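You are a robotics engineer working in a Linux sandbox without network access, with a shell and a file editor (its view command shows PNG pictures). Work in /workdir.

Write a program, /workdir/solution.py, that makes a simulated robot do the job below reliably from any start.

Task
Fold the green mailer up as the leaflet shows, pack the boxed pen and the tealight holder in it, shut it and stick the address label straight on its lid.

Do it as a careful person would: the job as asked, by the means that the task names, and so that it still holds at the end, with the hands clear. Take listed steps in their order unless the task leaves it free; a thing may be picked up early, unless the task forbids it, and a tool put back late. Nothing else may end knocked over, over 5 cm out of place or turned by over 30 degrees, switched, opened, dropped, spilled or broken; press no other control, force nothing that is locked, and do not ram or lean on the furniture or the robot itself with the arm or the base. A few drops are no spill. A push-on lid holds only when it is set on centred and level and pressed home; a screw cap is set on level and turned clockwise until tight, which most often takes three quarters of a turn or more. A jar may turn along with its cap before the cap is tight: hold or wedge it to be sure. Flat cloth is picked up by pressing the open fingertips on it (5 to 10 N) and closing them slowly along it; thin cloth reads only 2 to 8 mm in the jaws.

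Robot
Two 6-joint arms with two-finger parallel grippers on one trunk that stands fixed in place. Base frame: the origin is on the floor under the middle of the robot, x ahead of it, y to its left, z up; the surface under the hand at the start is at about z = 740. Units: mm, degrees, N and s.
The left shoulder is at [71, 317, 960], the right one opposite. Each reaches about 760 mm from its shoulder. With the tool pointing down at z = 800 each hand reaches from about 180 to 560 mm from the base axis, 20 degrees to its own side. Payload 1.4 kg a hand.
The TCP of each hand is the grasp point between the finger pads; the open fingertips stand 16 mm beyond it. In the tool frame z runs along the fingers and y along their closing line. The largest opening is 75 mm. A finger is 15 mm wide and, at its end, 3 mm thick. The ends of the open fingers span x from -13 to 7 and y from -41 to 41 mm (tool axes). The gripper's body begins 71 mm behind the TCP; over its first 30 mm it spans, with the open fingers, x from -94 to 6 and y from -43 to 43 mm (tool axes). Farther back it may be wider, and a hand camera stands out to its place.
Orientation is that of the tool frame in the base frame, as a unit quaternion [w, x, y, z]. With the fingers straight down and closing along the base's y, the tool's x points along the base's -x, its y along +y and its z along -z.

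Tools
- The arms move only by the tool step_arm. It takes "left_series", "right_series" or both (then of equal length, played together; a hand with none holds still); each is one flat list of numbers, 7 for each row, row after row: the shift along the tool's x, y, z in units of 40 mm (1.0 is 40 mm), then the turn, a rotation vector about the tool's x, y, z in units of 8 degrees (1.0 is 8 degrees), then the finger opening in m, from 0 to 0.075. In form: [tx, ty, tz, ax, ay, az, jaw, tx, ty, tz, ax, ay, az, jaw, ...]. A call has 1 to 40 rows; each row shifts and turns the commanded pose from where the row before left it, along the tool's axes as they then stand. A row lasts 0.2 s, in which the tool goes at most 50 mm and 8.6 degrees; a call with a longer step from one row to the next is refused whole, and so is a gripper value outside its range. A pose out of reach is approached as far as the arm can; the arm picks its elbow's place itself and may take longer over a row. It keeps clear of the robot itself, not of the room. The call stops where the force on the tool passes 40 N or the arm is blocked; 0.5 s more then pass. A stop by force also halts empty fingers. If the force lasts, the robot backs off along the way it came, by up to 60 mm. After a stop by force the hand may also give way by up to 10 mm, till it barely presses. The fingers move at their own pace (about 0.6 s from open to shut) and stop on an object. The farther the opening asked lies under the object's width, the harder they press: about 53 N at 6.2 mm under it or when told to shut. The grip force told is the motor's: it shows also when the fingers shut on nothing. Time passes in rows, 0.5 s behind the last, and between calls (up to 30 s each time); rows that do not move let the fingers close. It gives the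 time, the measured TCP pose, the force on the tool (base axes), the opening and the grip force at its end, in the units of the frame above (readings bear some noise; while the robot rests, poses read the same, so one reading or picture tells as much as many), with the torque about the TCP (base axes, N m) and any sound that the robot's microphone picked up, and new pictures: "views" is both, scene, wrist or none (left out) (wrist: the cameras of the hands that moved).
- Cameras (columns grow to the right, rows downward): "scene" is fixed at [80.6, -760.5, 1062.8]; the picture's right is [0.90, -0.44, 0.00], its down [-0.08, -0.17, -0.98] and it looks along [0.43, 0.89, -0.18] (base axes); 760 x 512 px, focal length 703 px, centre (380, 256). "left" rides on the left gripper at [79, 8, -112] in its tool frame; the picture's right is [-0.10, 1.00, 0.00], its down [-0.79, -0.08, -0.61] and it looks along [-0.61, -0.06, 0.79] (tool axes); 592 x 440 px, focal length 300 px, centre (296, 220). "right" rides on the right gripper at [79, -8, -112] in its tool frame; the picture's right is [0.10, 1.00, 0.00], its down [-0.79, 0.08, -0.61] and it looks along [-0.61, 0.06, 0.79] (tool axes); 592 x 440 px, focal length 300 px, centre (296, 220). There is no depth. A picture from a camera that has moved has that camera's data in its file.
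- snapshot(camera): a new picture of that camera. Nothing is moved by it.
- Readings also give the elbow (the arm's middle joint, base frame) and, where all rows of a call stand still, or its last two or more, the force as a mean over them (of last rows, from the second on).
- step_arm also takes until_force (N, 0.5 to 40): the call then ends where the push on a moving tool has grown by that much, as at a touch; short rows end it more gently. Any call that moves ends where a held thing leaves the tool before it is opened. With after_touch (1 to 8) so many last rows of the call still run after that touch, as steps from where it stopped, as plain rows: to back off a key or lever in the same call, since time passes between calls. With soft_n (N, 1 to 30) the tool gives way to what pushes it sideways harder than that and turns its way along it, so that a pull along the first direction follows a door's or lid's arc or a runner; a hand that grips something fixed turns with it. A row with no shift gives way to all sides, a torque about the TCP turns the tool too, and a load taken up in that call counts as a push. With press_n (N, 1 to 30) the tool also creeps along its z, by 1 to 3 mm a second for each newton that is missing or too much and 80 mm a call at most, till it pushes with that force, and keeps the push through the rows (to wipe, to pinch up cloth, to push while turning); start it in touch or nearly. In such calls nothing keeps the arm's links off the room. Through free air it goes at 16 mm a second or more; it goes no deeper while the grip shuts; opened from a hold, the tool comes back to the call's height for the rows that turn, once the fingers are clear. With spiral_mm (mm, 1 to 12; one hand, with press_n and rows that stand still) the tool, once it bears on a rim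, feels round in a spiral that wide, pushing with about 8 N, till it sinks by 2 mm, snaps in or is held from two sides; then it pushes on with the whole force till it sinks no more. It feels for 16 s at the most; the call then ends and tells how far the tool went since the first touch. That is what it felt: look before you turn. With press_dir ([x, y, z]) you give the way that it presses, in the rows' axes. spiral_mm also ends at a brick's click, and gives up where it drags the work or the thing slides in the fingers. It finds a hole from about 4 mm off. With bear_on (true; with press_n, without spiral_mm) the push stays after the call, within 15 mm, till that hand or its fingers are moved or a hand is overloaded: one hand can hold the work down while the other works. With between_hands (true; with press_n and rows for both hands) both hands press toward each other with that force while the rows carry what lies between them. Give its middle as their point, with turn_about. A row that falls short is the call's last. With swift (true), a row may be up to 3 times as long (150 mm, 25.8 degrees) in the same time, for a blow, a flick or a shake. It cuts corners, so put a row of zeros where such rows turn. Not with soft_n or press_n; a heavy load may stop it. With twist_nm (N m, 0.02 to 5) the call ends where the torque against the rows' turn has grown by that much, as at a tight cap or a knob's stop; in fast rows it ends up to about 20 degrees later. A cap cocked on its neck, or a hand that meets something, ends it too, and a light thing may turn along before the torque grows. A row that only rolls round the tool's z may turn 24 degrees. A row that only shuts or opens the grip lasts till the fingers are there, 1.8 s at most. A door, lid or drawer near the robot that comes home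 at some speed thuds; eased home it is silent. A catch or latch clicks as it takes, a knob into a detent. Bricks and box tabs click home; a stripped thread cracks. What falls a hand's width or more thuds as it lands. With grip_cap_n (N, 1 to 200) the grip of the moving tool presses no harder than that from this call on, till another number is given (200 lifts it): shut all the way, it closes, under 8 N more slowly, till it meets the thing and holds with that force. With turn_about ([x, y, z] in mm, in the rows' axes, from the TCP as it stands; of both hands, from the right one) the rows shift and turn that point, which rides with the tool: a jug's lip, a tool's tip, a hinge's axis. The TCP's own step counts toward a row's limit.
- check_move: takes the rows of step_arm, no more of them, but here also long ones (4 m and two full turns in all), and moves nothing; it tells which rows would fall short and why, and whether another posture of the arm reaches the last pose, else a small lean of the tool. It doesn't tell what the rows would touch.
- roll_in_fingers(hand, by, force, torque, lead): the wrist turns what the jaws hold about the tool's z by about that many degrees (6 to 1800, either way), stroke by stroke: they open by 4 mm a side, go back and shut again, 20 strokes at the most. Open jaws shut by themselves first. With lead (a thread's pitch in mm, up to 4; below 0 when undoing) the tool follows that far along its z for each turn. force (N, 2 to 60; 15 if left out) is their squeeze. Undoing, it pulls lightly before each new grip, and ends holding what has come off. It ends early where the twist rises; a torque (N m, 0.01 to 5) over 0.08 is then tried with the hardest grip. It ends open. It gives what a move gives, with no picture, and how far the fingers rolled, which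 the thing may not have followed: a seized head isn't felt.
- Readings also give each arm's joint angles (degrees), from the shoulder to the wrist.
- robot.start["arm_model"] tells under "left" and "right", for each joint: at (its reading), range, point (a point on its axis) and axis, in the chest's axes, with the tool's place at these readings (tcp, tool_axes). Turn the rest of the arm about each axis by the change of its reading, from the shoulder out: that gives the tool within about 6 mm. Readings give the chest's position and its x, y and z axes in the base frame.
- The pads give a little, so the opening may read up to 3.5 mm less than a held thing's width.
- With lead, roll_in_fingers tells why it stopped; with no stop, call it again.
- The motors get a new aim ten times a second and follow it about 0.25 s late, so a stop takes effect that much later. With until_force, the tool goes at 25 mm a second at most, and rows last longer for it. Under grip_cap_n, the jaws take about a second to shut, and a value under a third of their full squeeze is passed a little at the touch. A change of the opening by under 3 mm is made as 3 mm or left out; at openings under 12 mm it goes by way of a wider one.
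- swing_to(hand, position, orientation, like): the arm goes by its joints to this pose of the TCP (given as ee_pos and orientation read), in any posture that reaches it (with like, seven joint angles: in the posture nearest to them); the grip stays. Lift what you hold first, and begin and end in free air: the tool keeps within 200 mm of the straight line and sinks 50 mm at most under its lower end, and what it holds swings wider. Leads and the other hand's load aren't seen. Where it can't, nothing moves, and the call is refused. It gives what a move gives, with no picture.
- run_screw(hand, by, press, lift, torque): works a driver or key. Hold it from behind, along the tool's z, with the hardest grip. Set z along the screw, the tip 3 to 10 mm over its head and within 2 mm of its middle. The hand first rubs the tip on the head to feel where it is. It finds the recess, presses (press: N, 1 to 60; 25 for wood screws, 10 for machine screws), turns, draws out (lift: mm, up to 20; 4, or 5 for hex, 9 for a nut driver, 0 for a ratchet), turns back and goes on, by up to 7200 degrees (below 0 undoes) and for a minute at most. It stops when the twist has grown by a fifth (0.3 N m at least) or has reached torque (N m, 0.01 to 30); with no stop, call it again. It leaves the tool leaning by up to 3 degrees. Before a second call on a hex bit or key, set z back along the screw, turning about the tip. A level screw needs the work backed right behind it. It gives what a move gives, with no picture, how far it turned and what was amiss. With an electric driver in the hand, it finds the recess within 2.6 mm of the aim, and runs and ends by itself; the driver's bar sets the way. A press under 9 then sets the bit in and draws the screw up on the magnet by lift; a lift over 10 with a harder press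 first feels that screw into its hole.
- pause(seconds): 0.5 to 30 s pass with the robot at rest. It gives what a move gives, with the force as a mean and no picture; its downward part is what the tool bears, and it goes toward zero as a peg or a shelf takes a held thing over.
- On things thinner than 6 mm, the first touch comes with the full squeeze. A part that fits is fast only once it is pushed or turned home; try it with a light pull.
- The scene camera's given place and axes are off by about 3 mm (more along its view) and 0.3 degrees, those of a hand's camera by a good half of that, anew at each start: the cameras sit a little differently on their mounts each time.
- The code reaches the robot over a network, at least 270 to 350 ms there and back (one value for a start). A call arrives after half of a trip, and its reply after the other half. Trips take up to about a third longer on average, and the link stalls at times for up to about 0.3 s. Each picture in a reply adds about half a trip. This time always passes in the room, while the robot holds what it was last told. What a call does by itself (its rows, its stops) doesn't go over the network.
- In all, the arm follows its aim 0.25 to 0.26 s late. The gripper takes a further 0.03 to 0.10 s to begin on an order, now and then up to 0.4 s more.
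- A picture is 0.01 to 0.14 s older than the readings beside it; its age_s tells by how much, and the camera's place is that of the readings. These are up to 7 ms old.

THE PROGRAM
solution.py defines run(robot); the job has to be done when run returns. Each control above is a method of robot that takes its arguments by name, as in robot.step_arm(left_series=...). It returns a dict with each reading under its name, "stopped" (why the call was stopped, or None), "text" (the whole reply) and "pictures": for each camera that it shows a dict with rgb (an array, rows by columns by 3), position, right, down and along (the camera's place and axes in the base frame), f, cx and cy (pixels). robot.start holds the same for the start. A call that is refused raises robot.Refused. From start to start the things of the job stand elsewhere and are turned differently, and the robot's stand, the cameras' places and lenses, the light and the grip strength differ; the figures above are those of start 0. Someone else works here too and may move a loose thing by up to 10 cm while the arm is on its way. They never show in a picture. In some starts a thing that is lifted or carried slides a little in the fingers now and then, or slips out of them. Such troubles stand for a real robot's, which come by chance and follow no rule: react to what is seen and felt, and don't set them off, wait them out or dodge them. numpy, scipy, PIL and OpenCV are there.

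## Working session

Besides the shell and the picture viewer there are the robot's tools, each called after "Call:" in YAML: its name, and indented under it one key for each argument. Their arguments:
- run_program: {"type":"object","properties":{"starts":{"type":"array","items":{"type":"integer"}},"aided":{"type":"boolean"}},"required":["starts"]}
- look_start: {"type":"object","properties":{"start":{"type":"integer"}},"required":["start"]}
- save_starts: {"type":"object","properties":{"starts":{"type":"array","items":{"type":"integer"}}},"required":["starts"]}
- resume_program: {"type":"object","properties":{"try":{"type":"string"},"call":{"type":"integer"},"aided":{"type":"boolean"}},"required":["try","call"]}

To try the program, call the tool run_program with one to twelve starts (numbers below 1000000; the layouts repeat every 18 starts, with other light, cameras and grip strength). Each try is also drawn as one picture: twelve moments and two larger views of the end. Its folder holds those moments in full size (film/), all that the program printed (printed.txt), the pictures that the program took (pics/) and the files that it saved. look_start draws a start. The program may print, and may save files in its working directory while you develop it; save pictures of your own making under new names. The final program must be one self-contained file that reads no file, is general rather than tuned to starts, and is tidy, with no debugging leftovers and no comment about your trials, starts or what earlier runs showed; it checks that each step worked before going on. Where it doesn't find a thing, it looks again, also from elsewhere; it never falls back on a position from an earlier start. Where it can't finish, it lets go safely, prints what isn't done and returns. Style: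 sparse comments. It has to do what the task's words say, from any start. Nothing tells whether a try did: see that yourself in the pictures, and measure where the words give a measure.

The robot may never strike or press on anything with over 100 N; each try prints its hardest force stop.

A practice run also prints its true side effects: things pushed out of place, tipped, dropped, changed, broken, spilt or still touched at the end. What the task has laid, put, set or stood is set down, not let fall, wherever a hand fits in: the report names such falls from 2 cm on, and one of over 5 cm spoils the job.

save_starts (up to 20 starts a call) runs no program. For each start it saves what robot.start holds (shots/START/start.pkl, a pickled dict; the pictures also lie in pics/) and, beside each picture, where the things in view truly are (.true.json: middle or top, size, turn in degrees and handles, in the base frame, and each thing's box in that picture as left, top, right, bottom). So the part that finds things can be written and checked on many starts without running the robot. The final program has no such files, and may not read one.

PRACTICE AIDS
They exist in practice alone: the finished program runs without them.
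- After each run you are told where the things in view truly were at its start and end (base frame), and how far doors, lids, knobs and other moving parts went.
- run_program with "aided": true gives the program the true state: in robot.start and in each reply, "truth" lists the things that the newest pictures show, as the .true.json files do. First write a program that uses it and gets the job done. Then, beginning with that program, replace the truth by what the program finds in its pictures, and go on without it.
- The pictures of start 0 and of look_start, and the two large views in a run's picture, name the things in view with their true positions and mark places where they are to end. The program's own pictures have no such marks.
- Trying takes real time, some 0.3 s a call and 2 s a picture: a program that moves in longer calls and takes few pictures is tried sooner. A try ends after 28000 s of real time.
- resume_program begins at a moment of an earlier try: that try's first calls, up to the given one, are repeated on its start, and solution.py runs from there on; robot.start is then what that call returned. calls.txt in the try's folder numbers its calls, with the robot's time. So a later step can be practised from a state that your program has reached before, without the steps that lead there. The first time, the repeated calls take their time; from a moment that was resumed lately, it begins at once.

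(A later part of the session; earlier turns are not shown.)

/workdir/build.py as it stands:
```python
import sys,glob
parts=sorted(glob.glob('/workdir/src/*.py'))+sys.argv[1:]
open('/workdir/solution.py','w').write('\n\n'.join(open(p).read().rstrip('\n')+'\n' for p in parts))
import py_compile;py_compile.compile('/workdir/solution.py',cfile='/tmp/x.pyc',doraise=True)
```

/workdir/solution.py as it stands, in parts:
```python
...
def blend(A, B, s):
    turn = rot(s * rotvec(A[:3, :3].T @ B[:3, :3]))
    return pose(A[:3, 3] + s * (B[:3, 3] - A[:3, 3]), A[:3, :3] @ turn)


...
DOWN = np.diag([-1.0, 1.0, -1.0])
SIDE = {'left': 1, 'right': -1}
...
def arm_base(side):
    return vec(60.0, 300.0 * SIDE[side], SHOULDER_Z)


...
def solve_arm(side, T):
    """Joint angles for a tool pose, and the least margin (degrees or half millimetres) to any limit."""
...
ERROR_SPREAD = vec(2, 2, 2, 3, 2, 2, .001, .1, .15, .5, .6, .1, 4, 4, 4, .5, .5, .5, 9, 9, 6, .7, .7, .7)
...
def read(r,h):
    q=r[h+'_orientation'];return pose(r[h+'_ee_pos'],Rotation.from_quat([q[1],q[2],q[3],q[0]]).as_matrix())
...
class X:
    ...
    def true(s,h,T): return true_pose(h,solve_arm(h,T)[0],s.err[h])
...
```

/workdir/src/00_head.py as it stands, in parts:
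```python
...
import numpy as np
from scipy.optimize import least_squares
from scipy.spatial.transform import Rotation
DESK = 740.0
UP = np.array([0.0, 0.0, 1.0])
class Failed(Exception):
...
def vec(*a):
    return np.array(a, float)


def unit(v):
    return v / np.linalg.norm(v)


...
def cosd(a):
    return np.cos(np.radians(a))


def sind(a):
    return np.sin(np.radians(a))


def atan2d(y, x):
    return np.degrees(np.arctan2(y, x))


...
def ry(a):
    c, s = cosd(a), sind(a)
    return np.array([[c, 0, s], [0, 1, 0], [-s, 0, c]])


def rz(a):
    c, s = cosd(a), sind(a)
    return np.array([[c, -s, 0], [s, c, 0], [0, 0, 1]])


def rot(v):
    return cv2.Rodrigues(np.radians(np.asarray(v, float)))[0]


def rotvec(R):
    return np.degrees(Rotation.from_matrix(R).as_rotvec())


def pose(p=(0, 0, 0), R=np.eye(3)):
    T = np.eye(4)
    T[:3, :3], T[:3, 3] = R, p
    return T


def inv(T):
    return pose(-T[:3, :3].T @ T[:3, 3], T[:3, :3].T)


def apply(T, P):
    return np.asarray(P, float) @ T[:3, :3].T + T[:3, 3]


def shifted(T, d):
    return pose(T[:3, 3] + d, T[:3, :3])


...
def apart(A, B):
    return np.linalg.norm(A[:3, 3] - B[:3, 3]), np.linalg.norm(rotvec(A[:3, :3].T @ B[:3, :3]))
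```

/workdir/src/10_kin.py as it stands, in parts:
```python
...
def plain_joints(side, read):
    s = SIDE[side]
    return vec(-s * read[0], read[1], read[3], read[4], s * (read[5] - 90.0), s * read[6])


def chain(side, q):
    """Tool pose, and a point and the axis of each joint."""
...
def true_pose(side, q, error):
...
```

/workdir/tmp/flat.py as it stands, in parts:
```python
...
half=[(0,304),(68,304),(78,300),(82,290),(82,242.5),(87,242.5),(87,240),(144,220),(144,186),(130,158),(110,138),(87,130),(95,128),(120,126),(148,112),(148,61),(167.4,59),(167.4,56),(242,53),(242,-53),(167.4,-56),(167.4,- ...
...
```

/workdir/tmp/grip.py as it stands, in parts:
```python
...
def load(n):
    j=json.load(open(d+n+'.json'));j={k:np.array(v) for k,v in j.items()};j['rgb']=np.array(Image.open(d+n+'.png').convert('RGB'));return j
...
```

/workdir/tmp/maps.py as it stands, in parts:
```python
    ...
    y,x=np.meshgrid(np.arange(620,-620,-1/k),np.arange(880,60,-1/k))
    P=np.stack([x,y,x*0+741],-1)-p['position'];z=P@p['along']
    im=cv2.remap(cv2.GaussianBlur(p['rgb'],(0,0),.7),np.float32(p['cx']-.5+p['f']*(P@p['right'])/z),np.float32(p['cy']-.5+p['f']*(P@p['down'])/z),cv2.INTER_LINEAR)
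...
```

```bash
cd /workdir && cat > tmp/lag.py <<'E'
import sys,pickle;sys.path.insert(0,'/workdir')
from solution import *
np.set_printoptions(precision=2,suppress=True,linewidth=220)
for s in (3,9):
  m,log=pickle.load(open(f'runs/004_start{s}/log.pkl','rb'))
  for a,b in list(zip(log[:-1],log[1:]))[:20]:
    h=b['hand']
    if a['hand']!=h: continue
    qc=solve_arm(h,b['cmd'])[0];qp=solve_arm(h,blend(a['cmd'],b['cmd'],.9))[0];q=solve_arm(h,read(b,h))[0]
    print(s,h[0],'last',(qc-qp).round(1),'err',q-qc,(read(b,h)-b['cmd'])[:3,3].round(1),b[h+'_wrist_force'])
E
python3 tmp/lag.py
```

```text
3 l last [-2.3  1.8 -1.6  0.2  1.7  0. ] err [-0.13 -0.08 -0.11  0.28 -0.35  0.03] [-1.7 -0.8  0.6] [-3.4, 6.7, 0.8]
3 l last [ 2.3  1.3 -4.4  3.3 -2.3 -1.2] err [ 0.02 -0.72  0.69 -0.62  0.36  0.35] [0.9 0.6 2.4] [-0.7, 0.4, 0.1]
3 l last [-1.  -1.4  3.8 -5.   0.7  1.3] err [ 0.09  0.54 -0.37  0.38  0.04  0.03] [ 0.2  0.8 -2.3] [2.8, -2.1, 0.3]
3 l last [-0.  -0.2  4.3 -5.2  1.1 10.6] err [ 0.    0.26 -0.21  0.31 -0.5  -0.47] [-1.4 -0.5 -1.1] [0.9, -0.6, -0.5]
3 l last [ -1.    4.3  -7.9   5.2   3.  -10.8] err [ 0.29 -1.02  1.44 -0.81 -0.5   0.01] [-0.2  1.8  1.9] [-2.7, 2.2, 0.6]
3 l last [-0.7 -3.3  4.9 -3.8 -0.1  0.6] err [ 0.08  0.53 -0.41  0.24  0.24  0.04] [ 1.3  0.5 -1.7] [1.9, -1.9, -0.2]
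3 l last [ 1.   2.4 -3.7  4.1 -0.3  6. ] err [-0.16 -0.47  0.72 -0.66  0.2  -0.07] [-0.6 -0.1  0.3] [-0.9, 1.4, -0.7]
3 l last [ -1.2  -1.6   4.5  -4.8   0.9 -10.3] err [ 0.21  0.59 -0.38  0.33 -0.16  0.34] [ 0.6  1.1 -2.9] [2.0, -6.3, -2.4]
3 l last [ 4.8 -1.1  4.4 -4.8 -5.   8.9] err [-0.07  0.18  0.25 -0.27  0.33 -0.13] [-0.8  0.9 -2.4] [3.9, -1.8, -1.9]
3 l last [ -1.3   1.2   1.6  -5.7   1.1 -11.6] err [ 0.18 -0.44  0.03  0.12 -0.24  0.36] [0.8 0.3 2.8] [-1.7, 1.5, 2.8]
3 l last [ 1.   0.1 -2.   4.9 -2.   2.9] err [-0.23 -0.08  1.01 -0.61  0.34 -0.18] [-1.9  1.5 -3.4] [-0.1, -1.7, -0.1]
3 l last [ 0.6  1.3 -0.5 -2.  -0.6  3.9] err [-0.11 -0.51  0.53 -0.27  0.25 -0.1 ] [-0.5  0.3  1.5] [2.9, -3.6, 0.4]
3 l last [-0.6 -0.7  0.4  1.6  1.   9.8] err [ 0.17  0.32  0.1  -0.4  -0.22 -0.13] [ 0.8  0.2 -2.5] [1.3, -1.6, 0.3]
3 r last [ 2.1 -4.8  8.1 -4.8 -3.6  8.1] err [-0.1   0.45 -0.27  0.13  0.25 -0.54] [-0.3  0.3 -2. ] [1.4, 1.3, -0.5]
3 r last [-0.4  2.2 -1.2  1.   1.6  3.5] err [ 0.15 -0.28  0.08 -0.   -0.08 -0.56] [-0.6  0.7  1.5] [-2.3, -1.1, 0.1]
3 r last [ 0.9  0.7  1.2 -6.  -3.6 -1.1] err [-0.09 -0.34 -0.14 -0.01  0.09  0.16] [1.6 1.  3.1] [0.2, 0.4, 1.0]
3 r last [-0.9  0.6 -1.2  0.7  2.3 -3.2] err [ 0.1  -0.4   0.44 -0.24 -0.16  0.25] [-0.6 -0.3  1.3] [-1.8, -1.1, -0.4]
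3 r last [-0.  -0.4 -0.1  3.3 -0.1 -0.5] err [-0.02  0.43  0.2  -0.03  0.11  0.19] [-1.4 -1.1 -3.2] [-4.7, -5.7, -1.3]
3 r last [ 0.2 -0.3  1.9 -4.2  1.5  5.3] err [-0.17  0.48 -0.28  0.04 -0.19 -0.4 ] [ 1.4 -0.9 -2.1] [2.4, 3.0, 0.3]
9 l last [-1.  -0.   3.5 -5.1  2.6 -9.7] err [ 0.28 -0.1  -0.05  0.02 -0.15  0.26] [1.4 1.3 0.8] [0.5, 1.0, 0.6]
9 l last [ 0.1 -2.7  3.4  0.9 -1.6 16.2] err [-0.21  0.47  0.01 -0.31  0.11 -0.27] [-0.8 -1.  -3.4] [3.9, -4.9, -0.2]
9 l last [ 1.   3.9 -8.   4.  -2.2 -0.6] err [-0.26 -0.42  0.45  0.08  0.3   0.31] [-2.  -0.5  1.2] [-4.1, 3.3, -1.2]
9 l last [ 2.2 -0.5  6.5 -8.5 -2.2 -0.5] err [-0.09  0.64  0.04 -0.43  0.11  0.13] [-0.5 -0.1 -3.1] [1.8, -1.3, 2.1]
9 l last [-1.   1.6 -3.7  3.8  2.  -1.2] err [ 0.36 -0.36  0.34 -0.36 -0.31 -0.06] [1.  1.3 1.3] [-1.9, 1.4, 0.8]
9 l last [ -0.2   0.2   3.4  -4.8  -1.6 -15.4] err [ 0.25 -0.09 -0.07 -0.37  0.04 -0.1 ] [2.6 0.1 1.8] [0.8, -0.8, -0.2]
9 l last [ 1.3 -0.2 -1.8  3.3 -1.4  8.2] err [-0.1   0.3   0.36 -0.59  0.18 -0.51] [-0.   0.2 -3.3] [-0.4, 0.1, -1.6]
9 l last [ 1.4  3.8 -6.2  4.6 -2.  -2.3] err [ 0.07 -0.98  1.56 -1.    0.12  0.28] [-0.8  1.1  0.8] [-3.5, 0.6, -1.2]
9 l last [-1.1  0.4 -1.1  0.1  1.   9.2] err [ 0.02  0.07 -0.69  0.61 -0.05 -0.08] [0.1 0.1 2.5] [-2.1, 0.9, -0.4]
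9 l last [-0.9 -1.6  3.3 -2.3  0.9 -4.5] err [ 0.34  0.59 -0.6   0.32 -0.29 -0.04] [ 1.8  1.1 -1.9] [8.0, -6.4, 0.7]
9 l last [  1.5   0.7  -1.3   2.8  -1.8 -11.9] err [-0.21 -0.05 -0.5   0.15  0.29  0.22] [ 1.2 -1.8  2.8] [-6.5, 3.0, -0.3]
9 l last [-1.2 -2.2  4.3 -1.6  3.7 14.2] err [-0.1   0.2  -0.25  0.28  0.12 -0.18] [-0.1 -0.3 -0.7] [5.9, -1.8, -2.4]
9 l last [ -0.9   0.4   1.4  -2.3   0.5 -15.5] err [ 0.35 -0.17 -0.57  0.35 -0.35 -0.23] [ 3.2 -0.8  3.5] [0.1, 1.2, 0.2]
9 r last [-1.2  1.7 -1.7 -0.6  0.8  2.3] err [ 0.06 -0.84  1.11 -0.48 -0.37 -0.21] [-0.9 -0.8  2. ] [-3.3, -0.7, 0.6]
9 r last [ 1.1 -0.5  1.3 -0.2 -0.1  1.3] err [-0.09  0.67 -0.5   0.74  0.39 -0.1 ] [-2.1 -0.7 -2.2] [2.5, 1.8, -1.0]
9 r last [-0.2 -2.3  2.1 -1.1 -1.3 -4.5] err [ 0.2   0.44 -0.17  0.23  0.21  0.15] [-1.8  1.3 -2.3] [-0.1, 0.7, -1.4]
9 r last [ 0.   2.7 -3.6  1.7  2.3  5.9] err [ 0.12 -0.51  0.71 -0.92 -0.18 -0.57] [0.4 1.2 1.3] [-2.7, -0.7, 0.3]
9 r last [ 0.8 -0.4 -0.9  3.  -0.1  3. ] err [-0.09  0.59 -0.02  0.06  0.17 -0.47] [-0.9 -0.5 -3.8] [-3.3, -2.0, -2.1]
9 r last [ 0.9 -1.   3.9 -3.9 -3.8  6.1] err [-0.07  0.47 -0.3   0.6   0.36 -0.63] [-2.1 -1.6 -2.9] [2.4, 2.3, -0.9]
```

```bash
cd /workdir
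python3 - <<'E'
import re
s=open('/workdir/src/00_head.py').read()
s+='''

def turn_about(point, turn):
    R = rot(turn)
    return pose(point - R @ np.asarray(point, float), R)


def grid(*axes):
    return np.stack(np.meshgrid(*axes, indexing='ij'), -1).reshape(-1, len(axes)).astype(float)
'''
s=s.replace('''def rotvec(R):
    return np.degrees(Rotation.from_matrix(R).as_rotvec())''','''def rotvec(R):
    w = vec(R[2, 1] - R[1, 2], R[0, 2] - R[2, 0], R[1, 0] - R[0, 1]) / 2
    s, c = np.linalg.norm(w), (np.trace(R) - 1) / 2
    if c < -0.9:
        return np.degrees(Rotation.from_matrix(R).as_rotvec())
    return w * atan2d(s, c) / max(s, 1e-12)''')
open('/workdir/src/00_head.py','w').write(s)
s=open('/workdir/src/10_kin.py').read()
s=re.sub(r'def plain_joints.*?\n\n\n','',s,flags=re.S)
s+='''

def joints_for(side, T, error):
    """The joint readings at which the tool is truly at T, and their margin."""
    aim = T
    for _ in range(3):
        aim = aim @ inv(true_pose(side, solve_arm(side, aim)[0], error)) @ T
    return solve_arm(side, aim)


def read_pose(reply, side):
    w, x, y, z = reply[side + '_orientation']
    return pose(reply[side + '_ee_pos'], Rotation.from_quat([x, y, z, w]).as_matrix())


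# ---------------------------------------------------------------- shape of a hand

TIP = vec(0.0, 0.0, 15.0)
# Cuts through a finger: z, its two ends in x, its thickness.
FINGER = np.array([[15, -6, 6, 3], [0, -19, 6, 5], [-13, -31, 6, 7.5], [-35, -55, 6, 17], [-52, -88, 6, 23],
                   [-68, -94, 6, 23]], float)


def finger_points(jaw, sign):
    points = []
    for z in np.arange(15, -70, -7.0):
        back, front, thick = (np.interp(-z, -FINGER[:, 0], FINGER[:, k]) for k in (1, 2, 3))
        for x in np.linspace(back, front, 2 + int((front - back) / 14)):
            points += [(x, sign * jaw / 2, z), (x, sign * (jaw / 2 + thick), z)]
    return np.array(points)


def rod(a, b, radius):
    return np.c_[np.linspace(a, b, 2 + int(np.linalg.norm(np.subtract(a, b)) / radius * 1.5)),
                 np.full(2 + int(np.linalg.norm(np.subtract(a, b)) / radius * 1.5), radius)]


def hand_parts(jaw):
    """Fingers, body, wrist, boom and camera as rows of balls (x, y, z, radius) in the tool frame."""
    fingers = [finger_points(jaw, sign) for sign in (1, -1)]
    body = grid(np.linspace(-84, -4, 6), np.linspace(-38, 38, 6), [-81, -92])
    return [np.c_[f, np.zeros(len(f))] for f in fingers] + [
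        np.c_[body, np.full(len(body), 11.0)], rod((-44, 0, -115), (-44, 0, -175), 34),
        rod((-10, 0, -112), (80, 0, -118), 13), rod((86, -8, -122), (86, 8, -122), 19)]


def arm_parts(side, q, T, jaw):
    """The same in the base frame, and the links."""
    plain, points, _ = chain(side, q)
    wrist, bend = apply(T @ inv(plain), points[[4, 3]])
    parts = [np.c_[apply(T, p[:, :3]), p[:, 3]] for p in hand_parts(jaw)]
    return parts + [rod(wrist, bend, 42), rod(bend, points[2], 42), rod(points[2], points[1], 48)]
'''
open('/workdir/src/10_kin.py','w').write(s)
E
cat > src/20_card.py <<'E'
# ---------------------------------------------------------------- the blank
# Mailer frame: u to the right, v to the lid, z up from the desk, origin in the middle of the base.

CARD = 2.6
OUT = {'right': 1, 'left': -1}
OTHER = {'right': 'left', 'left': 'right'}
HALF_U, HALF_V, HEIGHT = 98.3, 59.0, 69.0
EAR_U, WING_U, LID = 94.8, 87.0, 114.5


class Panel:
    """A convex piece of card; the outline's last side is the crease to its parent."""

    def __init__(self, name, parent, outline, cut):
        self.name, self.parent = name, parent
        self.corners = np.c_[np.array(outline, float), np.full(len(outline), CARD / 2)]
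        self.middle = self.corners.mean(0)
        sides = np.roll(self.corners, -1, 0) - self.corners
        normals = np.cross(sides, UP) / np.linalg.norm(sides, axis=1)[:, None]
        self.normals = normals * np.sign(((self.corners - self.middle) * normals).sum(1))[:, None]
        self.offsets = (self.normals * self.corners).sum(1)
        self.pivot, self.axis = self.corners[0], np.cross(UP, self.normals[-1])
        rim = []
        for k, side in enumerate(sides):
            length = np.linalg.norm(side)
            count = max(1, int(length / 5))
            rim += [np.r_[self.corners[k] + side * t, self.normals[k], cut[k] == 'c']
                    for t in (np.arange(count) + 0.5) / count if length > 8 and cut[k] != '-']
        self.rim = np.array(rim)

    def outside(self, P):
        return (P @ self.normals.T - self.offsets).max(-1)


def make_panels():
    def both(half):
        return half + [(-u, v) for u, v in half[::-1]]

    # Sides are c: cut, f: fold, -: of no use to the eye.
    panels = [Panel('base', None, both([(HALF_U, -HALF_V), (HALF_U, HALF_V)]), 'ffff'),
              Panel('front', 'base', both([(EAR_U, -HALF_V), (EAR_U, -128.3), (12, -128.3)]), 'fc-cff'),
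              Panel('back', 'base', both([(EAR_U, HALF_V), (EAR_U, 128)]), 'ffff'),
              Panel('lid', 'back', both([(WING_U, 128), (WING_U, 242.5)]), 'ffff'),
              Panel('tuck', 'lid', both([(82, 242.5), (82, 286), (79.4, 296), (72, 303.2), (62, 305.8)]), 'cccccccccf')]
    ear = [(EAR_U, 64), (149.7, 64), (149.7, 111), (124.6, 124.7), (EAR_U, 126)]
    wing = [(WING_U, 130), (92, 131), (110, 138), (131, 157), (146.5, 180), (146.5, 216), (WING_U, 236.7)]
    for side, s in OUT.items():
        def strip(near, near_v, far, far_v):
            return [(s * near, -near_v), (s * far, -far_v), (s * far, far_v), (s * near, near_v)]

        panels += [Panel(side + ' front ear', 'front', [(s * u, -v) for u, v in ear], 'ccccf'),
                   Panel(side + ' back ear', 'back', [(s * u, v) for u, v in ear], 'ccccf'),
                   Panel(side + ' outer', 'base', strip(HALF_U, 60.6, 167.4, 60.6), 'cfcf'),
                   Panel(side + ' top', side + ' outer', strip(167.4, 56.6, 174, 56.6), '-f-f'),
                   Panel(side + ' inner', side + ' top', strip(174, 56.4, 241.3, 53.4), 'cccf'),
                   Panel(side + ' wing', 'lid', [(s * u, v) for u, v in wing], '-cccccf')]
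    return panels


PANELS = make_panels()
INDEX = {p.name: k for k, p in enumerate(PANELS)}
FOLDS = [p.name for p in PANELS[1:]]
CARRIES = np.eye(len(PANELS))
for _k, _panel in enumerate(PANELS[1:], 1):
    CARRIES[_k] += CARRIES[INDEX[_panel.parent]]


def mailer_frame(place):
    return pose((place[0], place[1], DESK), rz(place[2]))


def panel_frames(M, angles):
    frames = [M]
    for panel, angle in zip(PANELS[1:], angles):
        frames.append(frames[INDEX[panel.parent]] @ turn_about(panel.pivot, panel.axis * angle))
    return frames


def card_distance(frames, balls):
    """Distance of each ball from each panel."""
    rows = []
    for panel, T in zip(PANELS, frames):
        P = apply(inv(T), balls[:, :3])
        rows.append(np.hypot(np.maximum(panel.outside(P), 0), P[:, 2] - CARD / 2) - CARD / 2 - balls[:, 3])
    return np.array(rows)


def card_hit(frames, eye, P):
    """For rays from the eye through the points P: how far along (1 is at P) they first meet card."""
    first = np.full(len(P), np.inf)
    for panel, T in zip(PANELS, frames):
        e, Q = apply(inv(T), eye), apply(inv(T), P)
        face = CARD if e[2] > CARD / 2 else 0.0
        t = (face - e[2]) / np.where(np.abs(Q[:, 2] - e[2]) < 1e-6, 1e-6, Q[:, 2] - e[2])
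        hit = (t > 0) & (panel.outside(e + (Q - e) * t[:, None]) < 0)
        first[hit] = np.minimum(first[hit], t[hit])
    return first
E
python3 - <<'E'
import pickle,json,numpy as np,cv2
for s in range(18):
    d=pickle.load(open(f'/workdir/shots/{s}/start.pkl','rb'));o=[]
    for c,p in d['pictures'].items():
        rgb=cv2.GaussianBlur(p['rgb'].astype(np.float32),(0,0),1.5)
        g=(rgb[...,1]-rgb[...,0])/(rgb[...,1]+rgb[...,0]+20);b=(rgb[...,1]-rgb[...,2])/(rgb[...,1]+rgb[...,2]+20)
        card=(g>.07)&(b>.03);wood=(g<-.04)&(b>.1)&(rgb[...,0]>90);gray=(abs(g)<.06)&(abs(b)<.08)&(rgb[...,0]>100)
        f=lambda m:'%5.2f %5.2f %3d'%(np.median(g[m]),np.median(b[m]),np.median(rgb[...,1][m])) if m.sum()>300 else ' '*15
        o.append(f(card)+' /'+f(wood)+' /'+f(gray)[:11])
    print('%2d'%s,' | '.join(o))
E
```

```text
 0  0.18  0.14 112 /-0.09  0.17 108 /-0.02  0.05 |  0.19  0.14 121 /-0.09  0.17 125 /-0.02  0.06 |  0.17  0.15 127 /-0.10  0.18 122 /-0.04  0.07
 1  0.17  0.12  88 /-0.11  0.16  97 /-0.03  0.05 |  0.19  0.11  87 /-0.09  0.15  97 /-0.00  0.02 |  0.19  0.13  91 /-0.09  0.16  93 /-0.01  0.03
 2  0.18  0.14  92 /-0.10  0.17  91 /-0.02  0.03 |  0.18  0.15 139 /-0.10  0.18 132 /-0.02  0.05 |  0.19  0.13 138 /-0.08  0.16 135 /-0.02  0.05
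 3  0.17  0.14 115 /-0.10  0.18 122 /-0.02  0.04 |  0.16  0.16  85 /-0.12  0.18  98 /-0.04  0.06 |  0.19  0.15 105 /-0.09  0.18 109 /-0.01  0.05
 4  0.18  0.13 102 /-0.10  0.17 112 /-0.02  0.06 |  0.17  0.14 106 /-0.11  0.17 117 /-0.02  0.04 |  0.19  0.13 110 /-0.09  0.16 109 /-0.01  0.04
 5  0.19  0.14 112 /-0.08  0.17 109 /-0.00  0.06 |  0.16  0.16  96 /-0.11  0.18 105 /-0.03  0.06 |  0.14  0.17  99 /-0.13  0.20 102 /-0.05  0.07
 6  0.17  0.14 122 /-0.10  0.18 116 /-0.02  0.05 |  0.16  0.15  98 /-0.11  0.18 107 /-0.03  0.05 |  0.17  0.15  87 /-0.10  0.18  93 /-0.03  0.05
 7  0.14  0.18 114 /-0.08  0.13 113 /-0.05  0.06 |  0.15  0.17  98 /-0.12  0.20 102 /-0.04  0.07 |  0.18  0.15 102 /-0.10  0.18 106 /-0.02  0.05
 8  0.18  0.14 101 /-0.09  0.17 102 /-0.01  0.07 |  0.17  0.15 100 /-0.11  0.18 109 /-0.03  0.06 |  0.17  0.15  99 /-0.11  0.18  88 /-0.03  0.05
 9  0.18  0.14 111 /-0.09  0.17 112 /-0.02  0.06 |  0.19  0.14 132 /-0.09  0.17 139 /-0.00  0.04 |  0.17  0.15  85 /-0.11  0.18  85 /-0.04  0.05
10  0.16  0.15  98 /-0.11  0.19  93 /-0.03  0.05 |  0.18  0.14  97 /-0.10  0.17 108 /-0.01  0.04 |  0.16  0.16 104 /-0.12  0.19 101 /-0.03  0.06
11  0.19  0.13 123 /-0.09  0.17 121 /-0.01  0.04 |  0.19  0.14  92 /-0.09  0.17  92 /-0.01  0.04 |  0.18  0.16  81 /-0.10  0.19  87 /-0.02  0.06
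12  0.17  0.14 108 /-0.10  0.17 103 /-0.03  0.06 |  0.18  0.14 101 /-0.10  0.17 104 /-0.02  0.05 |  0.20  0.13 136 /-0.08  0.16 127 /-0.01  0.07
13  0.17  0.14  99 /-0.10  0.18 107 /-0.03  0.07 |  0.18  0.15 107 /-0.10  0.18 115 /-0.03  0.06 |  0.17  0.15  97 /-0.11  0.18 100 /-0.03  0.05
14  0.18  0.13 122 /-0.09  0.17 120 /-0.02  0.05 |  0.18  0.15 105 /-0.10  0.18 111 /-0.02  0.05 |  0.17  0.14 119 /-0.11  0.17 123 /-0.04  0.07
15  0.19  0.15 116 /-0.09  0.18 102 /-0.02  0.07 |  0.16  0.15  99 /-0.12  0.18 102 /-0.03  0.05 |  0.18  0.14 107 /-0.10  0.17 106 /-0.03  0.07
16  0.16  0.16 105 /-0.12  0.19 107 /-0.04  0.05 |  0.17  0.16  92 /-0.11  0.19  92 /-0.02  0.06 |  0.19  0.15 108 /-0.09  0.17 102 /-0.02  0.08
17  0.17  0.14 120 /-0.11  0.18 116 /-0.03  0.06 |  0.19  0.14 142 /-0.09  0.17 129 /-0.02  0.05 |  0.18  0.15 135 /-0.10  0.19 122 /-0.01  0.05
```

```bash
cd /workdir && cat > src/30_sight.py <<'E'
# ---------------------------------------------------------------- pictures


class View:
    """A picture with the pose T of its camera."""

    def __init__(self, name, picture):
        self.name, self.f = name, picture['f']
        self.centre = vec(picture['cx'], picture['cy']) - 0.5
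        axes = np.c_[picture['right'], picture['down'], picture['along']]
        self.given = self.T = pose(picture['position'], Rotation.from_matrix(axes).as_matrix())
        self.rgb = cv2.GaussianBlur(picture['rgb'].astype(np.float32), (0, 0), 0.7)
        r, g, b = cv2.split(self.rgb)
        self.excess = g - r
        self.green, self.yellow = (g - r) / (g + r + 20), (g - b) / (g + b + 20)
        self.clear = np.ones(g.shape, np.float32)

    def pixel(self, P, T=None):
        Q = apply(inv(self.T if T is None else T), P)
        return np.where(Q[..., 2:] > 15, Q[..., :2] / np.maximum(Q[..., 2:], 1) * self.f + self.centre, -1e4)

    def ray(self, px):
        px = (np.asarray(px, float) - self.centre) / self.f
        return np.concatenate([px, np.ones(px.shape[:-1] + (1,))], -1) @ self.T[:3, :3].T

    def onto(self, px, z):
        ray, eye = self.ray(px), self.T[:3, 3]
        return eye + ray * (z - eye[2]) / np.minimum(ray[..., 2:], -1e-3)

    def hide(self, parts):
        """Marks where the robot is in the way."""
        for part in parts:
            Q = apply(inv(self.T), part[:, :3])
            ahead = Q[:, 2] > part[:, 3] + 12
            if ahead.sum() < 2:
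                continue
            ring = np.array([(cosd(a), sind(a)) for a in range(0, 360, 45)])
            spread = (part[ahead, 3] + 2.5)[:, None, None] * ring
            px = (Q[ahead, None, :2] + spread) / Q[ahead, None, 2:] * self.f + self.centre
            cv2.fillConvexPoly(self.clear, cv2.convexHull(np.int32(np.clip(px.reshape(-1, 2), -5000, 5000))), 0.0)


def sample(image, px, blank=0.0):
    flat = np.float32(px).reshape(-1, 2)
    rows = np.zeros((-(-len(flat) // 1024) * 1024 or 1024, 2), np.float32)
    rows[:len(flat)] = flat
    out = cv2.remap(image, rows.reshape(-1, 1024, 2), None, cv2.INTER_LINEAR, borderValue=(blank,) * 3)
    return out.reshape((-1,) + image.shape[2:])[:len(flat)].reshape(np.shape(px)[:-1] + image.shape[2:])


def across(view, P, along, T=None):
    """Where edge points show, and the picture's unit normal to the edge there."""
    px = view.pixel(P, T)
    t = view.pixel(P + along, T) - px
    return px, np.c_[t[:, 1], -t[:, 0]] / np.maximum(np.linalg.norm(t, axis=1), 1e-9)[:, None]


def nearest_peak(response, offsets, valid):
    """In each row, the place of the strong valid peak that lies nearest to the middle."""
    left, mid, right = response[:, :-2], response[:, 1:-1], response[:, 2:]
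    peak = valid[:, 1:-1] & (mid >= left) & (mid > right)
    peak &= mid > 0.5 * np.where(peak, mid, 0).max(1, keepdims=True)
    k = np.where(peak, np.abs(offsets[1:-1]), np.inf).argmin(1)
    rows = np.arange(len(k))
    a, b, c = left[rows, k], mid[rows, k], right[rows, k]
    shift = np.clip(0.5 * (a - c) / np.minimum(a - 2 * b + c, -1e-6), -1, 1)
    return offsets[1:-1][k] + shift * (offsets[1] - offsets[0]), peak.any(1)


FINGER_OUTLINE = np.array([(-29.1, 0.8, -12.6), (-19.1, 0.1, -0.7), (-6.9, 0, 12.4), (-4.2, -0.1, 14.1),
                           (4.9, 0.2, 15.1), (6.2, 2.4, 14.2), (5.9, 7.5, -12.2), (6.3, 22.2, -48.1)])


def camera_mount(view, mount, jaw):
    """The camera's pose in the tool frame, from the outline of the open fingers."""
    P, along = [], []
    for sign in (1, -1):
        line = (FINGER_OUTLINE + vec(0, jaw / 2, 0)) * vec(1, sign, 1)
        for a, b in zip(line[:-1], line[1:]):
            count = int(max(3, np.linalg.norm(b - a) / 2.5))
            P += [a + (b - a) * t for t in (np.arange(count) + 0.5) / count]
            along += [unit(b - a) * sign] * count
    P, along, light, x = np.array(P), np.array(along), view.rgb.mean(-1), np.zeros(6)

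    def placed(x):
        return mount @ pose(x[:3], rot(x[3:]))

    for reach in (10, 4, 2, 2):
        px, n = across(view, P, along, placed(x))
        t = np.arange(-reach - 1.5, reach + 1.6, 0.5)
        profile = sample(light, px[:, None] + t[:, None] * n[:, None])
        rise = profile[:, 4:] - profile[:, :-4]
        shift, ok = nearest_peak(rise, t[2:-2], rise > 12)
        seen = px + shift[:, None] * n
        x = least_squares(lambda x: np.r_[2 * ((view.pixel(P, placed(x)) - seen) * n).sum(1)[ok], x[:3] / 1.5,
                                          x[3:] / 0.2], x, loss='soft_l1').x
    return placed(x), np.mean(ok & (np.abs(shift) < 0.6))


# ---------------------------------------------------------------- tracking the mailer

RIM = np.vstack([np.c_[p.rim, np.full(len(p.rim), k)] for k, p in enumerate(PANELS)])
RIM_PANEL = RIM[:, 7].astype(int)
ERRORS = {'left': slice(0, 24), 'right': slice(24, 48), 'scene': slice(48, 54)}
PLACE, ANGLES = slice(54, 57), slice(57, 73)


class Outline:
    """The edges of the card that a view should show: steps from green to anything else, and cut edges on green."""

    def __init__(self, view, frames):
        F, eye = np.array(frames)[RIM_PANEL], view.T[:3, 3]
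        P = np.einsum('nij,nj->ni', F[:, :3, :3], RIM[:, :3]) + F[:, :3, 3]
        out, face = np.einsum('nij,nj->ni', F[:, :3, :3], RIM[:, 3:6]), F[:, :3, 2]
        face = face * np.sign(((eye - P) * face).sum(1))[:, None]
        keep = sample(view.clear, view.pixel(P)) > 0.99
        P, out, face, cut, panel = P[keep], out[keep], face[keep], RIM[keep, 6] > 0, RIM_PANEL[keep]
        edge, along = P + face * CARD / 2, np.cross(out, face)
        px, n = across(view, edge, along)
        n *= np.sign(((view.pixel(edge + out) - px) * n).sum(1))[:, None]
        width = ((view.pixel(edge - face * CARD) - px) * n).sum(1)
        far = np.linalg.norm(edge - eye, axis=1)
        seen = (1 - card_hit(frames, eye, edge)) * far < 2

        def green_at(offset):
            return np.isfinite(card_hit(frames, eye, eye + view.ray(px + offset[:, None] * n)))

        inner, outer = green_at(np.full(len(px), -3.0)), green_at(np.maximum(width, 0) + 3)
        step = seen & inner & ~outer & ~green_at(np.full(len(px), 1.5))
        line = seen & inner & outer & cut & (width > 1.0)
        keep = step | line
        self.P, self.n, self.line = np.where(line[:, None], P, edge)[keep], n[keep], line[keep]
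        self.width, self.panel, self.scale = width[keep], panel[keep], view.f / far[keep]
        self.view, self.frames, self.px = view, frames, view.pixel(self.P)

    def slopes(self):
        """How far the edges move in the picture with the camera's pose, the mailer's place and the folds."""
        T, rad = self.view.T, np.pi / 180
        Q = apply(inv(T), self.P)
        g = np.c_[self.n, -(self.n * Q[:, :2]).sum(1) / Q[:, 2]] * self.view.f / Q[:, 2:]
        w = g @ T[:3, :3].T
        columns = [-g, np.cross(g, Q) * rad, w[:, :2], np.cross(self.P - self.frames[0][:3, 3], w)[:, 2:] * rad]
        for k in range(1, len(PANELS)):
            F = self.frames[k]
            turn = np.cross(self.P - apply(F, PANELS[k].pivot), w) @ (F[:3, :3] @ PANELS[k].axis)
            columns.append((turn * CARRIES[self.panel, k] * rad)[:, None])
        return np.hstack(columns)

    def measure(self, reach):
        """How many pixels from its place each edge is seen, and whether it is seen."""
        view, most = self.view, np.ceil(np.max(reach, initial=2))
        t = np.arange(-most - 4.5, most + 4.6, 0.5)
        px = self.px[:, None] + t[:, None] * self.n[:, None]
        green, excess, clear = (sample(image, px) for image in (view.green, view.excess, view.clear))

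        def at(profile, steps):
            return profile[:, 8 + steps:len(t) - 8 + steps]

        near = (np.abs(t[8:-8]) <= np.reshape(reach, (-1, 1))) & (at(clear, -6) > 0.99) & (at(clear, 6) > 0.99)
        fall = at(excess, -2) - at(excess, 2)
        step = nearest_peak(fall, t[8:-8], near & (at(green, -6) > 0.08) & (at(green, 5) < 0.04) & (fall > 5))
        wide = (self.width > 4)[:, None]
        rims = np.where(wide, np.minimum(at(excess, -8), at(excess, 8)), np.minimum(at(excess, -6), at(excess, 6)))
        dip = rims - (at(excess, -1) + at(excess, 1)) / 2
        line = nearest_peak(dip, t[8:-8], near & (rims > 9) & (dip > 0.45 * rims))
        return np.where(self.line, line[0], step[0]), np.where(self.line, line[1], step[1])


class Tracker:
    """Kalman filter over the errors of both arms and of the scene camera, the mailer's place and its folds."""

    def __init__(self):
        self.x = np.zeros(73)
        self.P = np.diag(np.r_[ERROR_SPREAD, ERROR_SPREAD, 3, 3, 6, 0.3, 0.3, 0.3, 100, 100, 30, np.full(16, 0.3)] ** 2)
        self.mount = {}

    @property
    def place(self):
        return self.x[PLACE]

    @property
    def M(self):
        return mailer_frame(self.place)

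    def error(self, side):
        return self.x[ERRORS[side]]

    def angle(self, name):
        return self.x[ANGLES][FOLDS.index(name)]

    def doubt(self, name):
        return np.sqrt(np.diag(self.P)[ANGLES][FOLDS.index(name)])

    def frames(self):
        return panel_frames(self.M, self.x[ANGLES])

    def expect(self, name, angle, doubt):
        k = ANGLES.start + FOLDS.index(name)
        self.P[k, :] = self.P[:, k] = 0
        self.x[k], self.P[k, k] = angle, doubt ** 2

    def loosen(self, shift, turn):
        self.P[PLACE, PLACE] += np.diag(vec(shift, shift, turn) ** 2)

    def camera(self, view, x=None):
        e = (self.x if x is None else x)[ERRORS[view.name]]
        if view.name == 'scene':
            return view.given @ pose(e[:3], rot(e[3:]))
        return true_pose(view.name, view.joints, e) @ self.mount[view.name]

    def fit(self, view, reaches=(30, 18, 10, 6, 3, 2, 2)):
        """Takes in a picture if enough of the card's edges are found in it; gives the share found of each panel."""
        start = self.camera(view)
        H = np.zeros((25, 73))
        H[6:, 54:] = np.eye(19)
        for k in range(73)[ERRORS[view.name]]:
            D = inv(start) @ self.camera(view, self.x + 0.01 * np.eye(73)[k])
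            H[:6, k] = np.r_[D[:3, 3], rotvec(D[:3, :3])] / 0.01
        wobble = 0.2 if view.name == 'scene' else 1.0
        S = H @ self.P @ H.T + np.diag(np.r_[np.full(3, 0.5 * wobble), np.full(3, 0.12 * wobble), np.full(19, 0.02)] ** 2)
        prior, y = np.linalg.inv(S), np.zeros(25)
        for most in reaches:
            view.T = start @ pose(y[:3], rot(y[3:6]))
            edges = Outline(view, panel_frames(mailer_frame(self.place + y[6:9]), self.x[ANGLES] + y[9:]))
            J = edges.slopes()
            miss, found = edges.measure(np.clip(3 * np.sqrt((J @ S * J).sum(1)), 2, most))
            step, noise = np.zeros(25), 0.5 + edges.scale * np.where(edges.line, 1.5, 1.0)
            for _ in range(4):
                weight = found / (1 + ((miss - J @ step) / (0.3 + most / 3)) ** 2) / noise ** 2
                A = prior + (J.T * weight) @ J
                step = np.linalg.solve(A, J.T @ (weight * miss) - prior @ y)
            y += step
        view.T = start @ pose(y[:3], rot(y[3:6]))
        view.edges, view.good = edges, found & (np.abs(miss - J @ step) < 0.8 + 0.6 * edges.scale)
        view.share, view.surprise = view.good.sum() / (len(found) + 10), y @ prior @ y
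        if view.share < 0.4:
            view.T = start
            return False
        gain = self.P @ H.T @ prior
        self.x += gain @ y
        self.P -= gain @ (S - np.linalg.inv(A)) @ gain.T
        self.P = (self.P + self.P.T) / 2
        return True

    def search(self, views, shift, turn):
        """Looks for the mailer, folded as it is believed to be, far round its last place."""
        frames = panel_frames(np.eye(4), self.x[ANGLES])
        F = np.array(frames)[RIM_PANEL]
        inner, outer = (np.einsum('nij,nj->ni', F[:, :3, :3], RIM[:, :3] + d * RIM[:, 3:6]) + F[:, :3, 3] for d in (-9, 12))
        place, tests = self.place.copy(), []
        for view in views:
            view.T = self.camera(view)
            card, wood = (view.green > 0.08) & (view.yellow > 0.03), (view.green < -0.05) & (view.yellow > 0.09)
            free = np.isinf(card_hit(frames, apply(inv(self.M), view.T[:3, 3]), outer))
            tests.append((view, cv2.GaussianBlur((np.float32(card) - 0.7 * wood) * view.clear, (0, 0), 1.5),
                          np.vstack([inner[::5], outer[free][::3]]),
                          np.r_[np.ones(len(inner[::5])), -np.ones(len(outer[free][::3]))]))
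        for reach, step, swing, notch in ((shift, 12, turn, 5), (12, 3, 6, 1.5)):
            offsets = np.c_[grid(*[np.arange(-reach, reach + 1, step)] * 2)]
            offsets, best = np.c_[offsets, np.zeros(len(offsets))], (-np.inf, place)
            for yaw in np.arange(-swing, swing + 0.1, notch):
                M = mailer_frame(place + vec(0, 0, yaw))
                score = sum(sample(image, view.pixel(apply(M, P) + offsets[:, None])) @ sign
                            for view, image, P, sign in tests)
                if score.max() > best[0]:
                    best = score.max(), place + offsets[score.argmax()] + vec(0, 0, yaw)
            place = best[1]
        self.P[PLACE, :] = self.P[:, PLACE] = 0
        self.x[PLACE] = place
        self.loosen(10, 3)
        return best[0]
E
cat > src/40_rig.py <<'E'
# ---------------------------------------------------------------- moving the arms

LAG = vec(0.17, 0.45, 0.35, 0.4, 0.22, 0.33)
STIFFNESS = vec(80, 80, 80, 30, 25, 25)
PLINTH = vec(-90, -520, 780), vec(172, 520, 872)


def hand(camera, out=0.0, back=0.0, side='right'):
    """Tool axes in the mailer frame: the way the camera sticks out, then a lean outward and toward the lid."""
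    if side == 'left':
        camera, out = 180 - camera, -out
    return rot((-back, out, 0)) @ rz(camera) @ np.diag([1.0, -1.0, -1.0])


def tip_at(point, R, tip=TIP):
    return pose(np.asarray(point, float) - R @ tip, R)


class Arm:
    def __init__(self, side, reply):
        self.side, self.jaw = side, 75.0
        self.reset(reply)

    def reset(self, reply):
        self.command = read_pose(reply, self.side)
        self.joints = solve_arm(self.side, self.command)[0]
        self.lean, self.trim, self.push = np.zeros(6), np.zeros(6), np.zeros(3)

    def row(self, joints, jaw, push):
        """Rows that take the joints there, allowing for their friction and for a push on something."""
        self.lean = np.clip(self.lean + (joints - self.joints) / 0.15, -1, 1)
        self.trim *= np.exp(-np.abs(joints - self.joints) / 10)
        self.joints, self.jaw, self.push = joints, jaw, push
        T, points, axes = chain(self.side, joints)
        torque = np.cross(axes, apply(T, TIP) - points) @ push / 1000
        goal = chain(self.side, joints + self.lean * LAG + self.trim + np.degrees(torque / STIFFNESS))[0]
        step, self.command = inv(self.command) @ goal, goal
        return list(step[:3, 3] / 40) + list(rotvec(step[:3, :3]) / 8) + [np.clip(jaw, 0, 75) / 1000]


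class Rig:
    """The robot, moved by true poses."""

    def __init__(self, robot):
        self.robot, self.reply = robot, robot.start
        self.arms = {side: Arm(side, self.reply) for side in SIDE}
        self.track = Tracker()
        self.blocks = [(pose((PLINTH[0] + PLINTH[1]) / 2), (PLINTH[1] - PLINTH[0]) / 2)]

    def read_joints(self, side):
        return solve_arm(side, read_pose(self.reply, side))[0]

    def tool(self, side):
        return true_pose(side, self.read_joints(side), self.track.error(side))

    def aim(self, side):
        return true_pose(side, self.arms[side].joints, self.track.error(side))

    def gap(self, side):
        return self.reply[side + '_finger_gap']

    def parts(self, side):
        return arm_parts(side, self.read_joints(side), self.tool(side), self.gap(side))

    def views(self):
        views = [View(name, picture) for name, picture in self.reply.get('pictures', {}).items()]
        for view in views:
            if view.name != 'scene':
                view.joints = self.read_joints(view.name)
                self.track.mount.setdefault(view.name, inv(read_pose(self.reply, view.name)) @ view.given)
            view.T = self.track.camera(view)
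            for side in SIDE:
                view.hide(self.parts(side)[:3] if side == view.name else self.parts(side))
        return views

    def play(self, steps, **options):
        """Plays lists of (joints, jaw, push), one for each arm that moves; tells whether all of it ran."""
        count, views = max(len(s) for s in steps.values()), options.pop('views', None)
        steps = {side: s + s[-1:] * (count - len(s)) for side, s in steps.items()}
        for first in range(0, count, 40):
            series = {side + '_series': [float(n) for step in s[first:first + 40] for n in self.arms[side].row(*step)]
                      for side, s in steps.items()}
            if views and first + 40 >= count:
                series['views'] = views
            self.reply = self.robot.step_arm(**series, **options)
            if self.reply['stopped'] or 'short' in self.reply['text']:
                for side in steps:
                    self.arms[side].reset(self.reply)
                return False
        return True

    def line(self, side, poses, jaw=None, push=None, speed=12.0, turn=5.0, tip=TIP):
        """Steps along straight lines through true poses; the jaw and the push change evenly on the way."""
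        arm, error, offset = self.arms[side], self.track.error(side), pose(tip)
        jaws = np.broadcast_to(arm.jaw if jaw is None else jaw, len(poses))
        T, width, steps = self.aim(side), arm.jaw, []
        for goal, wanted in zip(poses, jaws):
            distance, angle = apart(T @ offset, goal @ offset)
            count = int(np.ceil(max(distance / speed, angle / turn, abs(wanted - width) / 15, 1)))
            for s in np.arange(1, count + 1) / count:
                joints, margin = joints_for(side, blend(T @ offset, goal @ offset, s) @ inv(offset), error)
                if margin < 0.5:
                    raise Failed(f'the {side} arm does not reach there')
                steps.append((joints, width + s * (wanted - width)))
            T, width = goal, wanted
        push = arm.push if push is None else np.asarray(push, float)
        return [(q, w, arm.push + (push - arm.push) * (k + 1) / len(steps)) for k, (q, w) in enumerate(steps)]

    def move(self, side, poses, jaw=None, push=None, speed=12.0, turn=5.0, tip=TIP, **options):
        return self.play({side: self.line(side, poses, jaw, push, speed, turn, tip)}, **options)

    def settle(self, side, within=1.0):
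        """Takes up what friction has left between the aim and the free hand."""
        arm = self.arms[side]
        for _ in range(3):
            if np.linalg.norm(apply(self.tool(side), TIP) - apply(self.aim(side), TIP)) < within:
                return
            arm.trim += np.clip(arm.joints - self.read_joints(side), -1.5, 1.5) * 0.8
            self.play({side: [(arm.joints, arm.jaw, arm.push)]})

    def room(self, side, joints, jaw, frames, others):
        """The least distance of an arm in this posture from everything known."""
        balls = np.vstack(arm_parts(side, joints, true_pose(side, joints, self.track.error(side)), jaw)[:-1])
        P, radius = balls[:, :3], balls[:, 3]
        least = min((P[:, 2] - radius).min() - DESK, card_distance(frames, balls).min(),
                    (cdist(P, others[:, :3]) - radius[:, None] - others[:, 3]).min() - 8)
        for T, half in self.blocks:
            beyond = np.maximum(np.abs(apply(inv(T), P)) - half, 0)
            least = min(least, (np.linalg.norm(beyond, axis=1) - radius).min())
        return least

    def route(self, side, goal, jaw):
        """Postures that take an arm to the goal through free air."""
        error, frames, others = self.track.error(side), self.track.frames(), np.vstack(self.parts(OTHER[side]))
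        first, (last, margin) = self.arms[side].joints, joints_for(side, goal, error)
        if margin < 0.5:
            raise Failed(f'the {side} arm does not reach there')
        ends = [self.room(side, q, w, frames, others) for q, w in ((first, self.arms[side].jaw), (last, jaw))]
        spots = [apply(chain(side, q)[0], TIP) for q in (first, last)]

        def spare(a, b):
            distance, angle = apart(chain(side, a)[0], chain(side, b)[0])
            least = 0.0
            for q in np.linspace(a, b, 3 + int(max(distance / 22, angle / 9)))[1:-1]:
                here = apply(chain(side, q)[0], TIP)
                need = min(15.0, *(room - 2 + 0.1 * np.linalg.norm(here - spot) for room, spot in zip(ends, spots)))
                least = min(least, self.room(side, q, jaw, frames, others) - need)
                if least < -25:
                    break
            return least

        def retreats(T):
            away = arm_base(side) - T[:3, 3]
            poses = [shifted(T, UP * 60), T @ pose((0, 0, -70)), shifted(T, UP * 130), T @ pose((0, 0, -140)),
                     shifted(T, vec(0, SIDE[side] * 90, 90)), shifted(T, unit(away) * 90 + UP * 70)]
            return [q for q, margin in (joints_for(side, P, error) for P in poses) if margin > 1]

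        nodes = [first, last, solve_arm(side, PARK[side])[0]] + retreats(self.aim(side)) + retreats(goal)
        weights, known = vec(6, 5, 4, 2, 2, 1), {}
        cost = np.array([[20 + np.linalg.norm((a - b) * weights) for b in nodes] for a in nodes])
        while True:
            before, path = dijkstra(cost, indices=0, return_predecessors=True)[1], [1]
            while path[0] != 0:
                path.insert(0, before[path[0]])
            fresh = [leg for leg in zip(path[:-1], path[1:]) if leg not in known]
            if not fresh:
                return [nodes[k] for k in path]
            for i, k in fresh:
                known[i, k] = known[k, i] = spare(nodes[i], nodes[k])
                cost[i, k] = cost[k, i] = cost[i, k] + (known[i, k] < 0) * (3000 - 500 * known[i, k])

    def way(self, side, goal, jaw=None, pace=1.0):
        jaw = self.arms[side].jaw if jaw is None else jaw
        postures, steps = self.route(side, goal, jaw), []
        for a, b in zip(postures[:-1], postures[1:]):
            poses = [chain(side, q)[0] for q in np.linspace(a, b, 9)]
            distance, angle = 8 * np.max([apart(A, B) for A, B in zip(poses[:-1], poses[1:])], axis=0)
            count = int(np.ceil(max(distance / 40, angle / 7, 0.01) / pace))
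            steps += [(q, jaw, np.zeros(3)) for q in np.linspace(a, b, count + 1)[1:]]
        return steps

    def travel(self, side, goal, jaw=None, pace=1.0, **options):
        steps = self.way(side, goal, jaw, pace)
        if not self.play({side: steps + steps[-1:]}, **options):
            raise Failed(f'the {side} arm was stopped on its way')

    def park(self, *sides):
        for side in sides:
            self.travel(side, PARK[side])


PARK = {side: pose((300, 340 * SIDE[side], 950), rz(-20 * SIDE[side]) @ ry(-10) @ DOWN) for side in SIDE}
E
sed -i 's/^from scipy.optimize import least_squares/from scipy.optimize import least_squares\nfrom scipy.sparse.csgraph import dijkstra\nfrom scipy.spatial.distance import cdist/' src/00_head.py
python3 build.py && cat > tmp/t1.py <<'E'
import sys,pickle,time,json;sys.path.insert(0,'/workdir')
from solution import *
np.set_printoptions(precision=1,suppress=True,linewidth=200)
class R: pass
for s in range(18):
    r=R();r.start=pickle.load(open(f'shots/{s}/start.pkl','rb'))
    m=[t for t in json.load(open(f'shots/{s}/pics/000_scene.true.json'))['things'] if t['name']=='green mailer'][0]
    t=time.time();g=Rig(r);V=g.views();T=g.track;T.x[PLACE]=(390,0,-80)
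    sc=T.search([v for v in V if v.name=='scene'],216,90);t1=time.time()-t;tr=vec(*m['centre'][:2],m['yaw']);e0=T.place-tr
    o=[]
    for v in V:
        if v.name!='scene': T.mount[v.name],q=camera_mount(v,T.mount[v.name],75)
        ok=T.fit(v);o.append('%s %d %.2f %d %.0f'%(v.name[0],ok,v.share,len(v.good),v.surprise))
    print(s,'%.0f'%sc,e0,T.place-tr,*o,'%.1f %.1f'%(t1,time.time()-t))
E
python3 tmp/t1.py
```

```text
0 259 [5. 4. 0.] [ 1.4 -2.7  0.3] s 1 0.78 366 2 r 1 0.78 292 2 l 1 0.88 122 0 1.0 1.3
1 187 [0. 5. 0.] [0.7 4.5 0.2] s 1 0.84 235 0 r 1 0.78 267 4 l 1 0.85 147 4 1.0 1.3
2 257 [10.   4.   0.5] [ 2.3 -0.9  0.6] s 1 0.83 315 2 r 1 0.79 247 5 l 1 0.82 142 2 0.9 1.2
3 269 [9. 3. 0.] [ 6.3  0.6 -0.3] s 1 0.81 364 2 r 1 0.83 317 1 l 1 0.85 236 1 1.0 1.3
4 281 [  0.  -15.    0.5] [-1.5 -6.7 -0.1] s 1 0.89 357 3 r 1 0.77 277 1 l 1 0.83 182 2 1.0 1.3
5 204 [ 5.   1.  -0.5] [ 2.7  0.7 -0.3] s 1 0.84 272 1 r 1 0.89 277 2 l 1 0.85 243 1 1.0 1.2
6 258 [ 6.  22.  -0.5] [ 0.3  4.  -0.1] s 1 0.73 366 7 r 1 0.87 289 6 l 1 0.85 239 1 0.9 1.2
7 281 [ 0.   3.  -0.5] [ 1.3  0.4 -0. ] s 1 0.91 341 2 r 1 0.87 284 3 l 1 0.87 267 1 0.9 1.2
8 199 [ 3.  -7.   0.5] [ 3.9 -3.5  0.3] s 1 0.90 293 1 r 1 0.77 267 3 l 1 0.81 173 2 1.2 1.5
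9 268 [ 6.  7. -1.] [ 3.6 -0.7 -0.6] s 1 0.83 355 2 r 1 0.85 272 2 l 1 0.82 181 2 1.1 1.3
10 232 [-5.  3. -1.] [-4.5  1.  -0.2] s 1 0.77 260 1 r 1 0.81 222 5 l 1 0.85 195 3 1.0 1.3
11 245 [ 3. -1. -1.] [ 3.6 -3.1 -0.2] s 1 0.66 372 2 r 1 0.88 265 1 l 1 0.79 225 1 0.9 1.2
12 272 [ 2.  -9.  -0.5] [ 3.7 -7.3 -0.4] s 1 0.82 360 2 r 1 0.82 301 3 l 1 0.85 143 1 0.9 1.2
13 249 [10.  16.   0.5] [ 2.5 -0.2  0.1] s 1 0.70 368 7 r 1 0.81 232 3 l 1 0.85 185 5 0.9 1.2
14 260 [ 3.  21.   0.5] [2.3 5.5 0.4] s 1 0.83 367 5 r 1 0.78 258 2 l 1 0.92 287 2 0.9 1.2
15 264 [ 6.  31.  -0.5] [ 0.6  3.6 -0.3] s 1 0.96 329 12 r 1 0.84 287 4 l 1 0.86 255 1 1.1 1.4
16 281 [ 5. 10. -1.] [ 5.   1.6 -0. ] s 1 0.86 364 3 r 1 0.76 241 1 l 0 0.18 105 14 1.0 1.2
17 250 [ 6.  24.  -0.5] [ 1.5  6.1 -0.1] s 1 0.89 348 6 r 1 0.85 258 1 l 1 0.80 250 2 0.9 1.1
```

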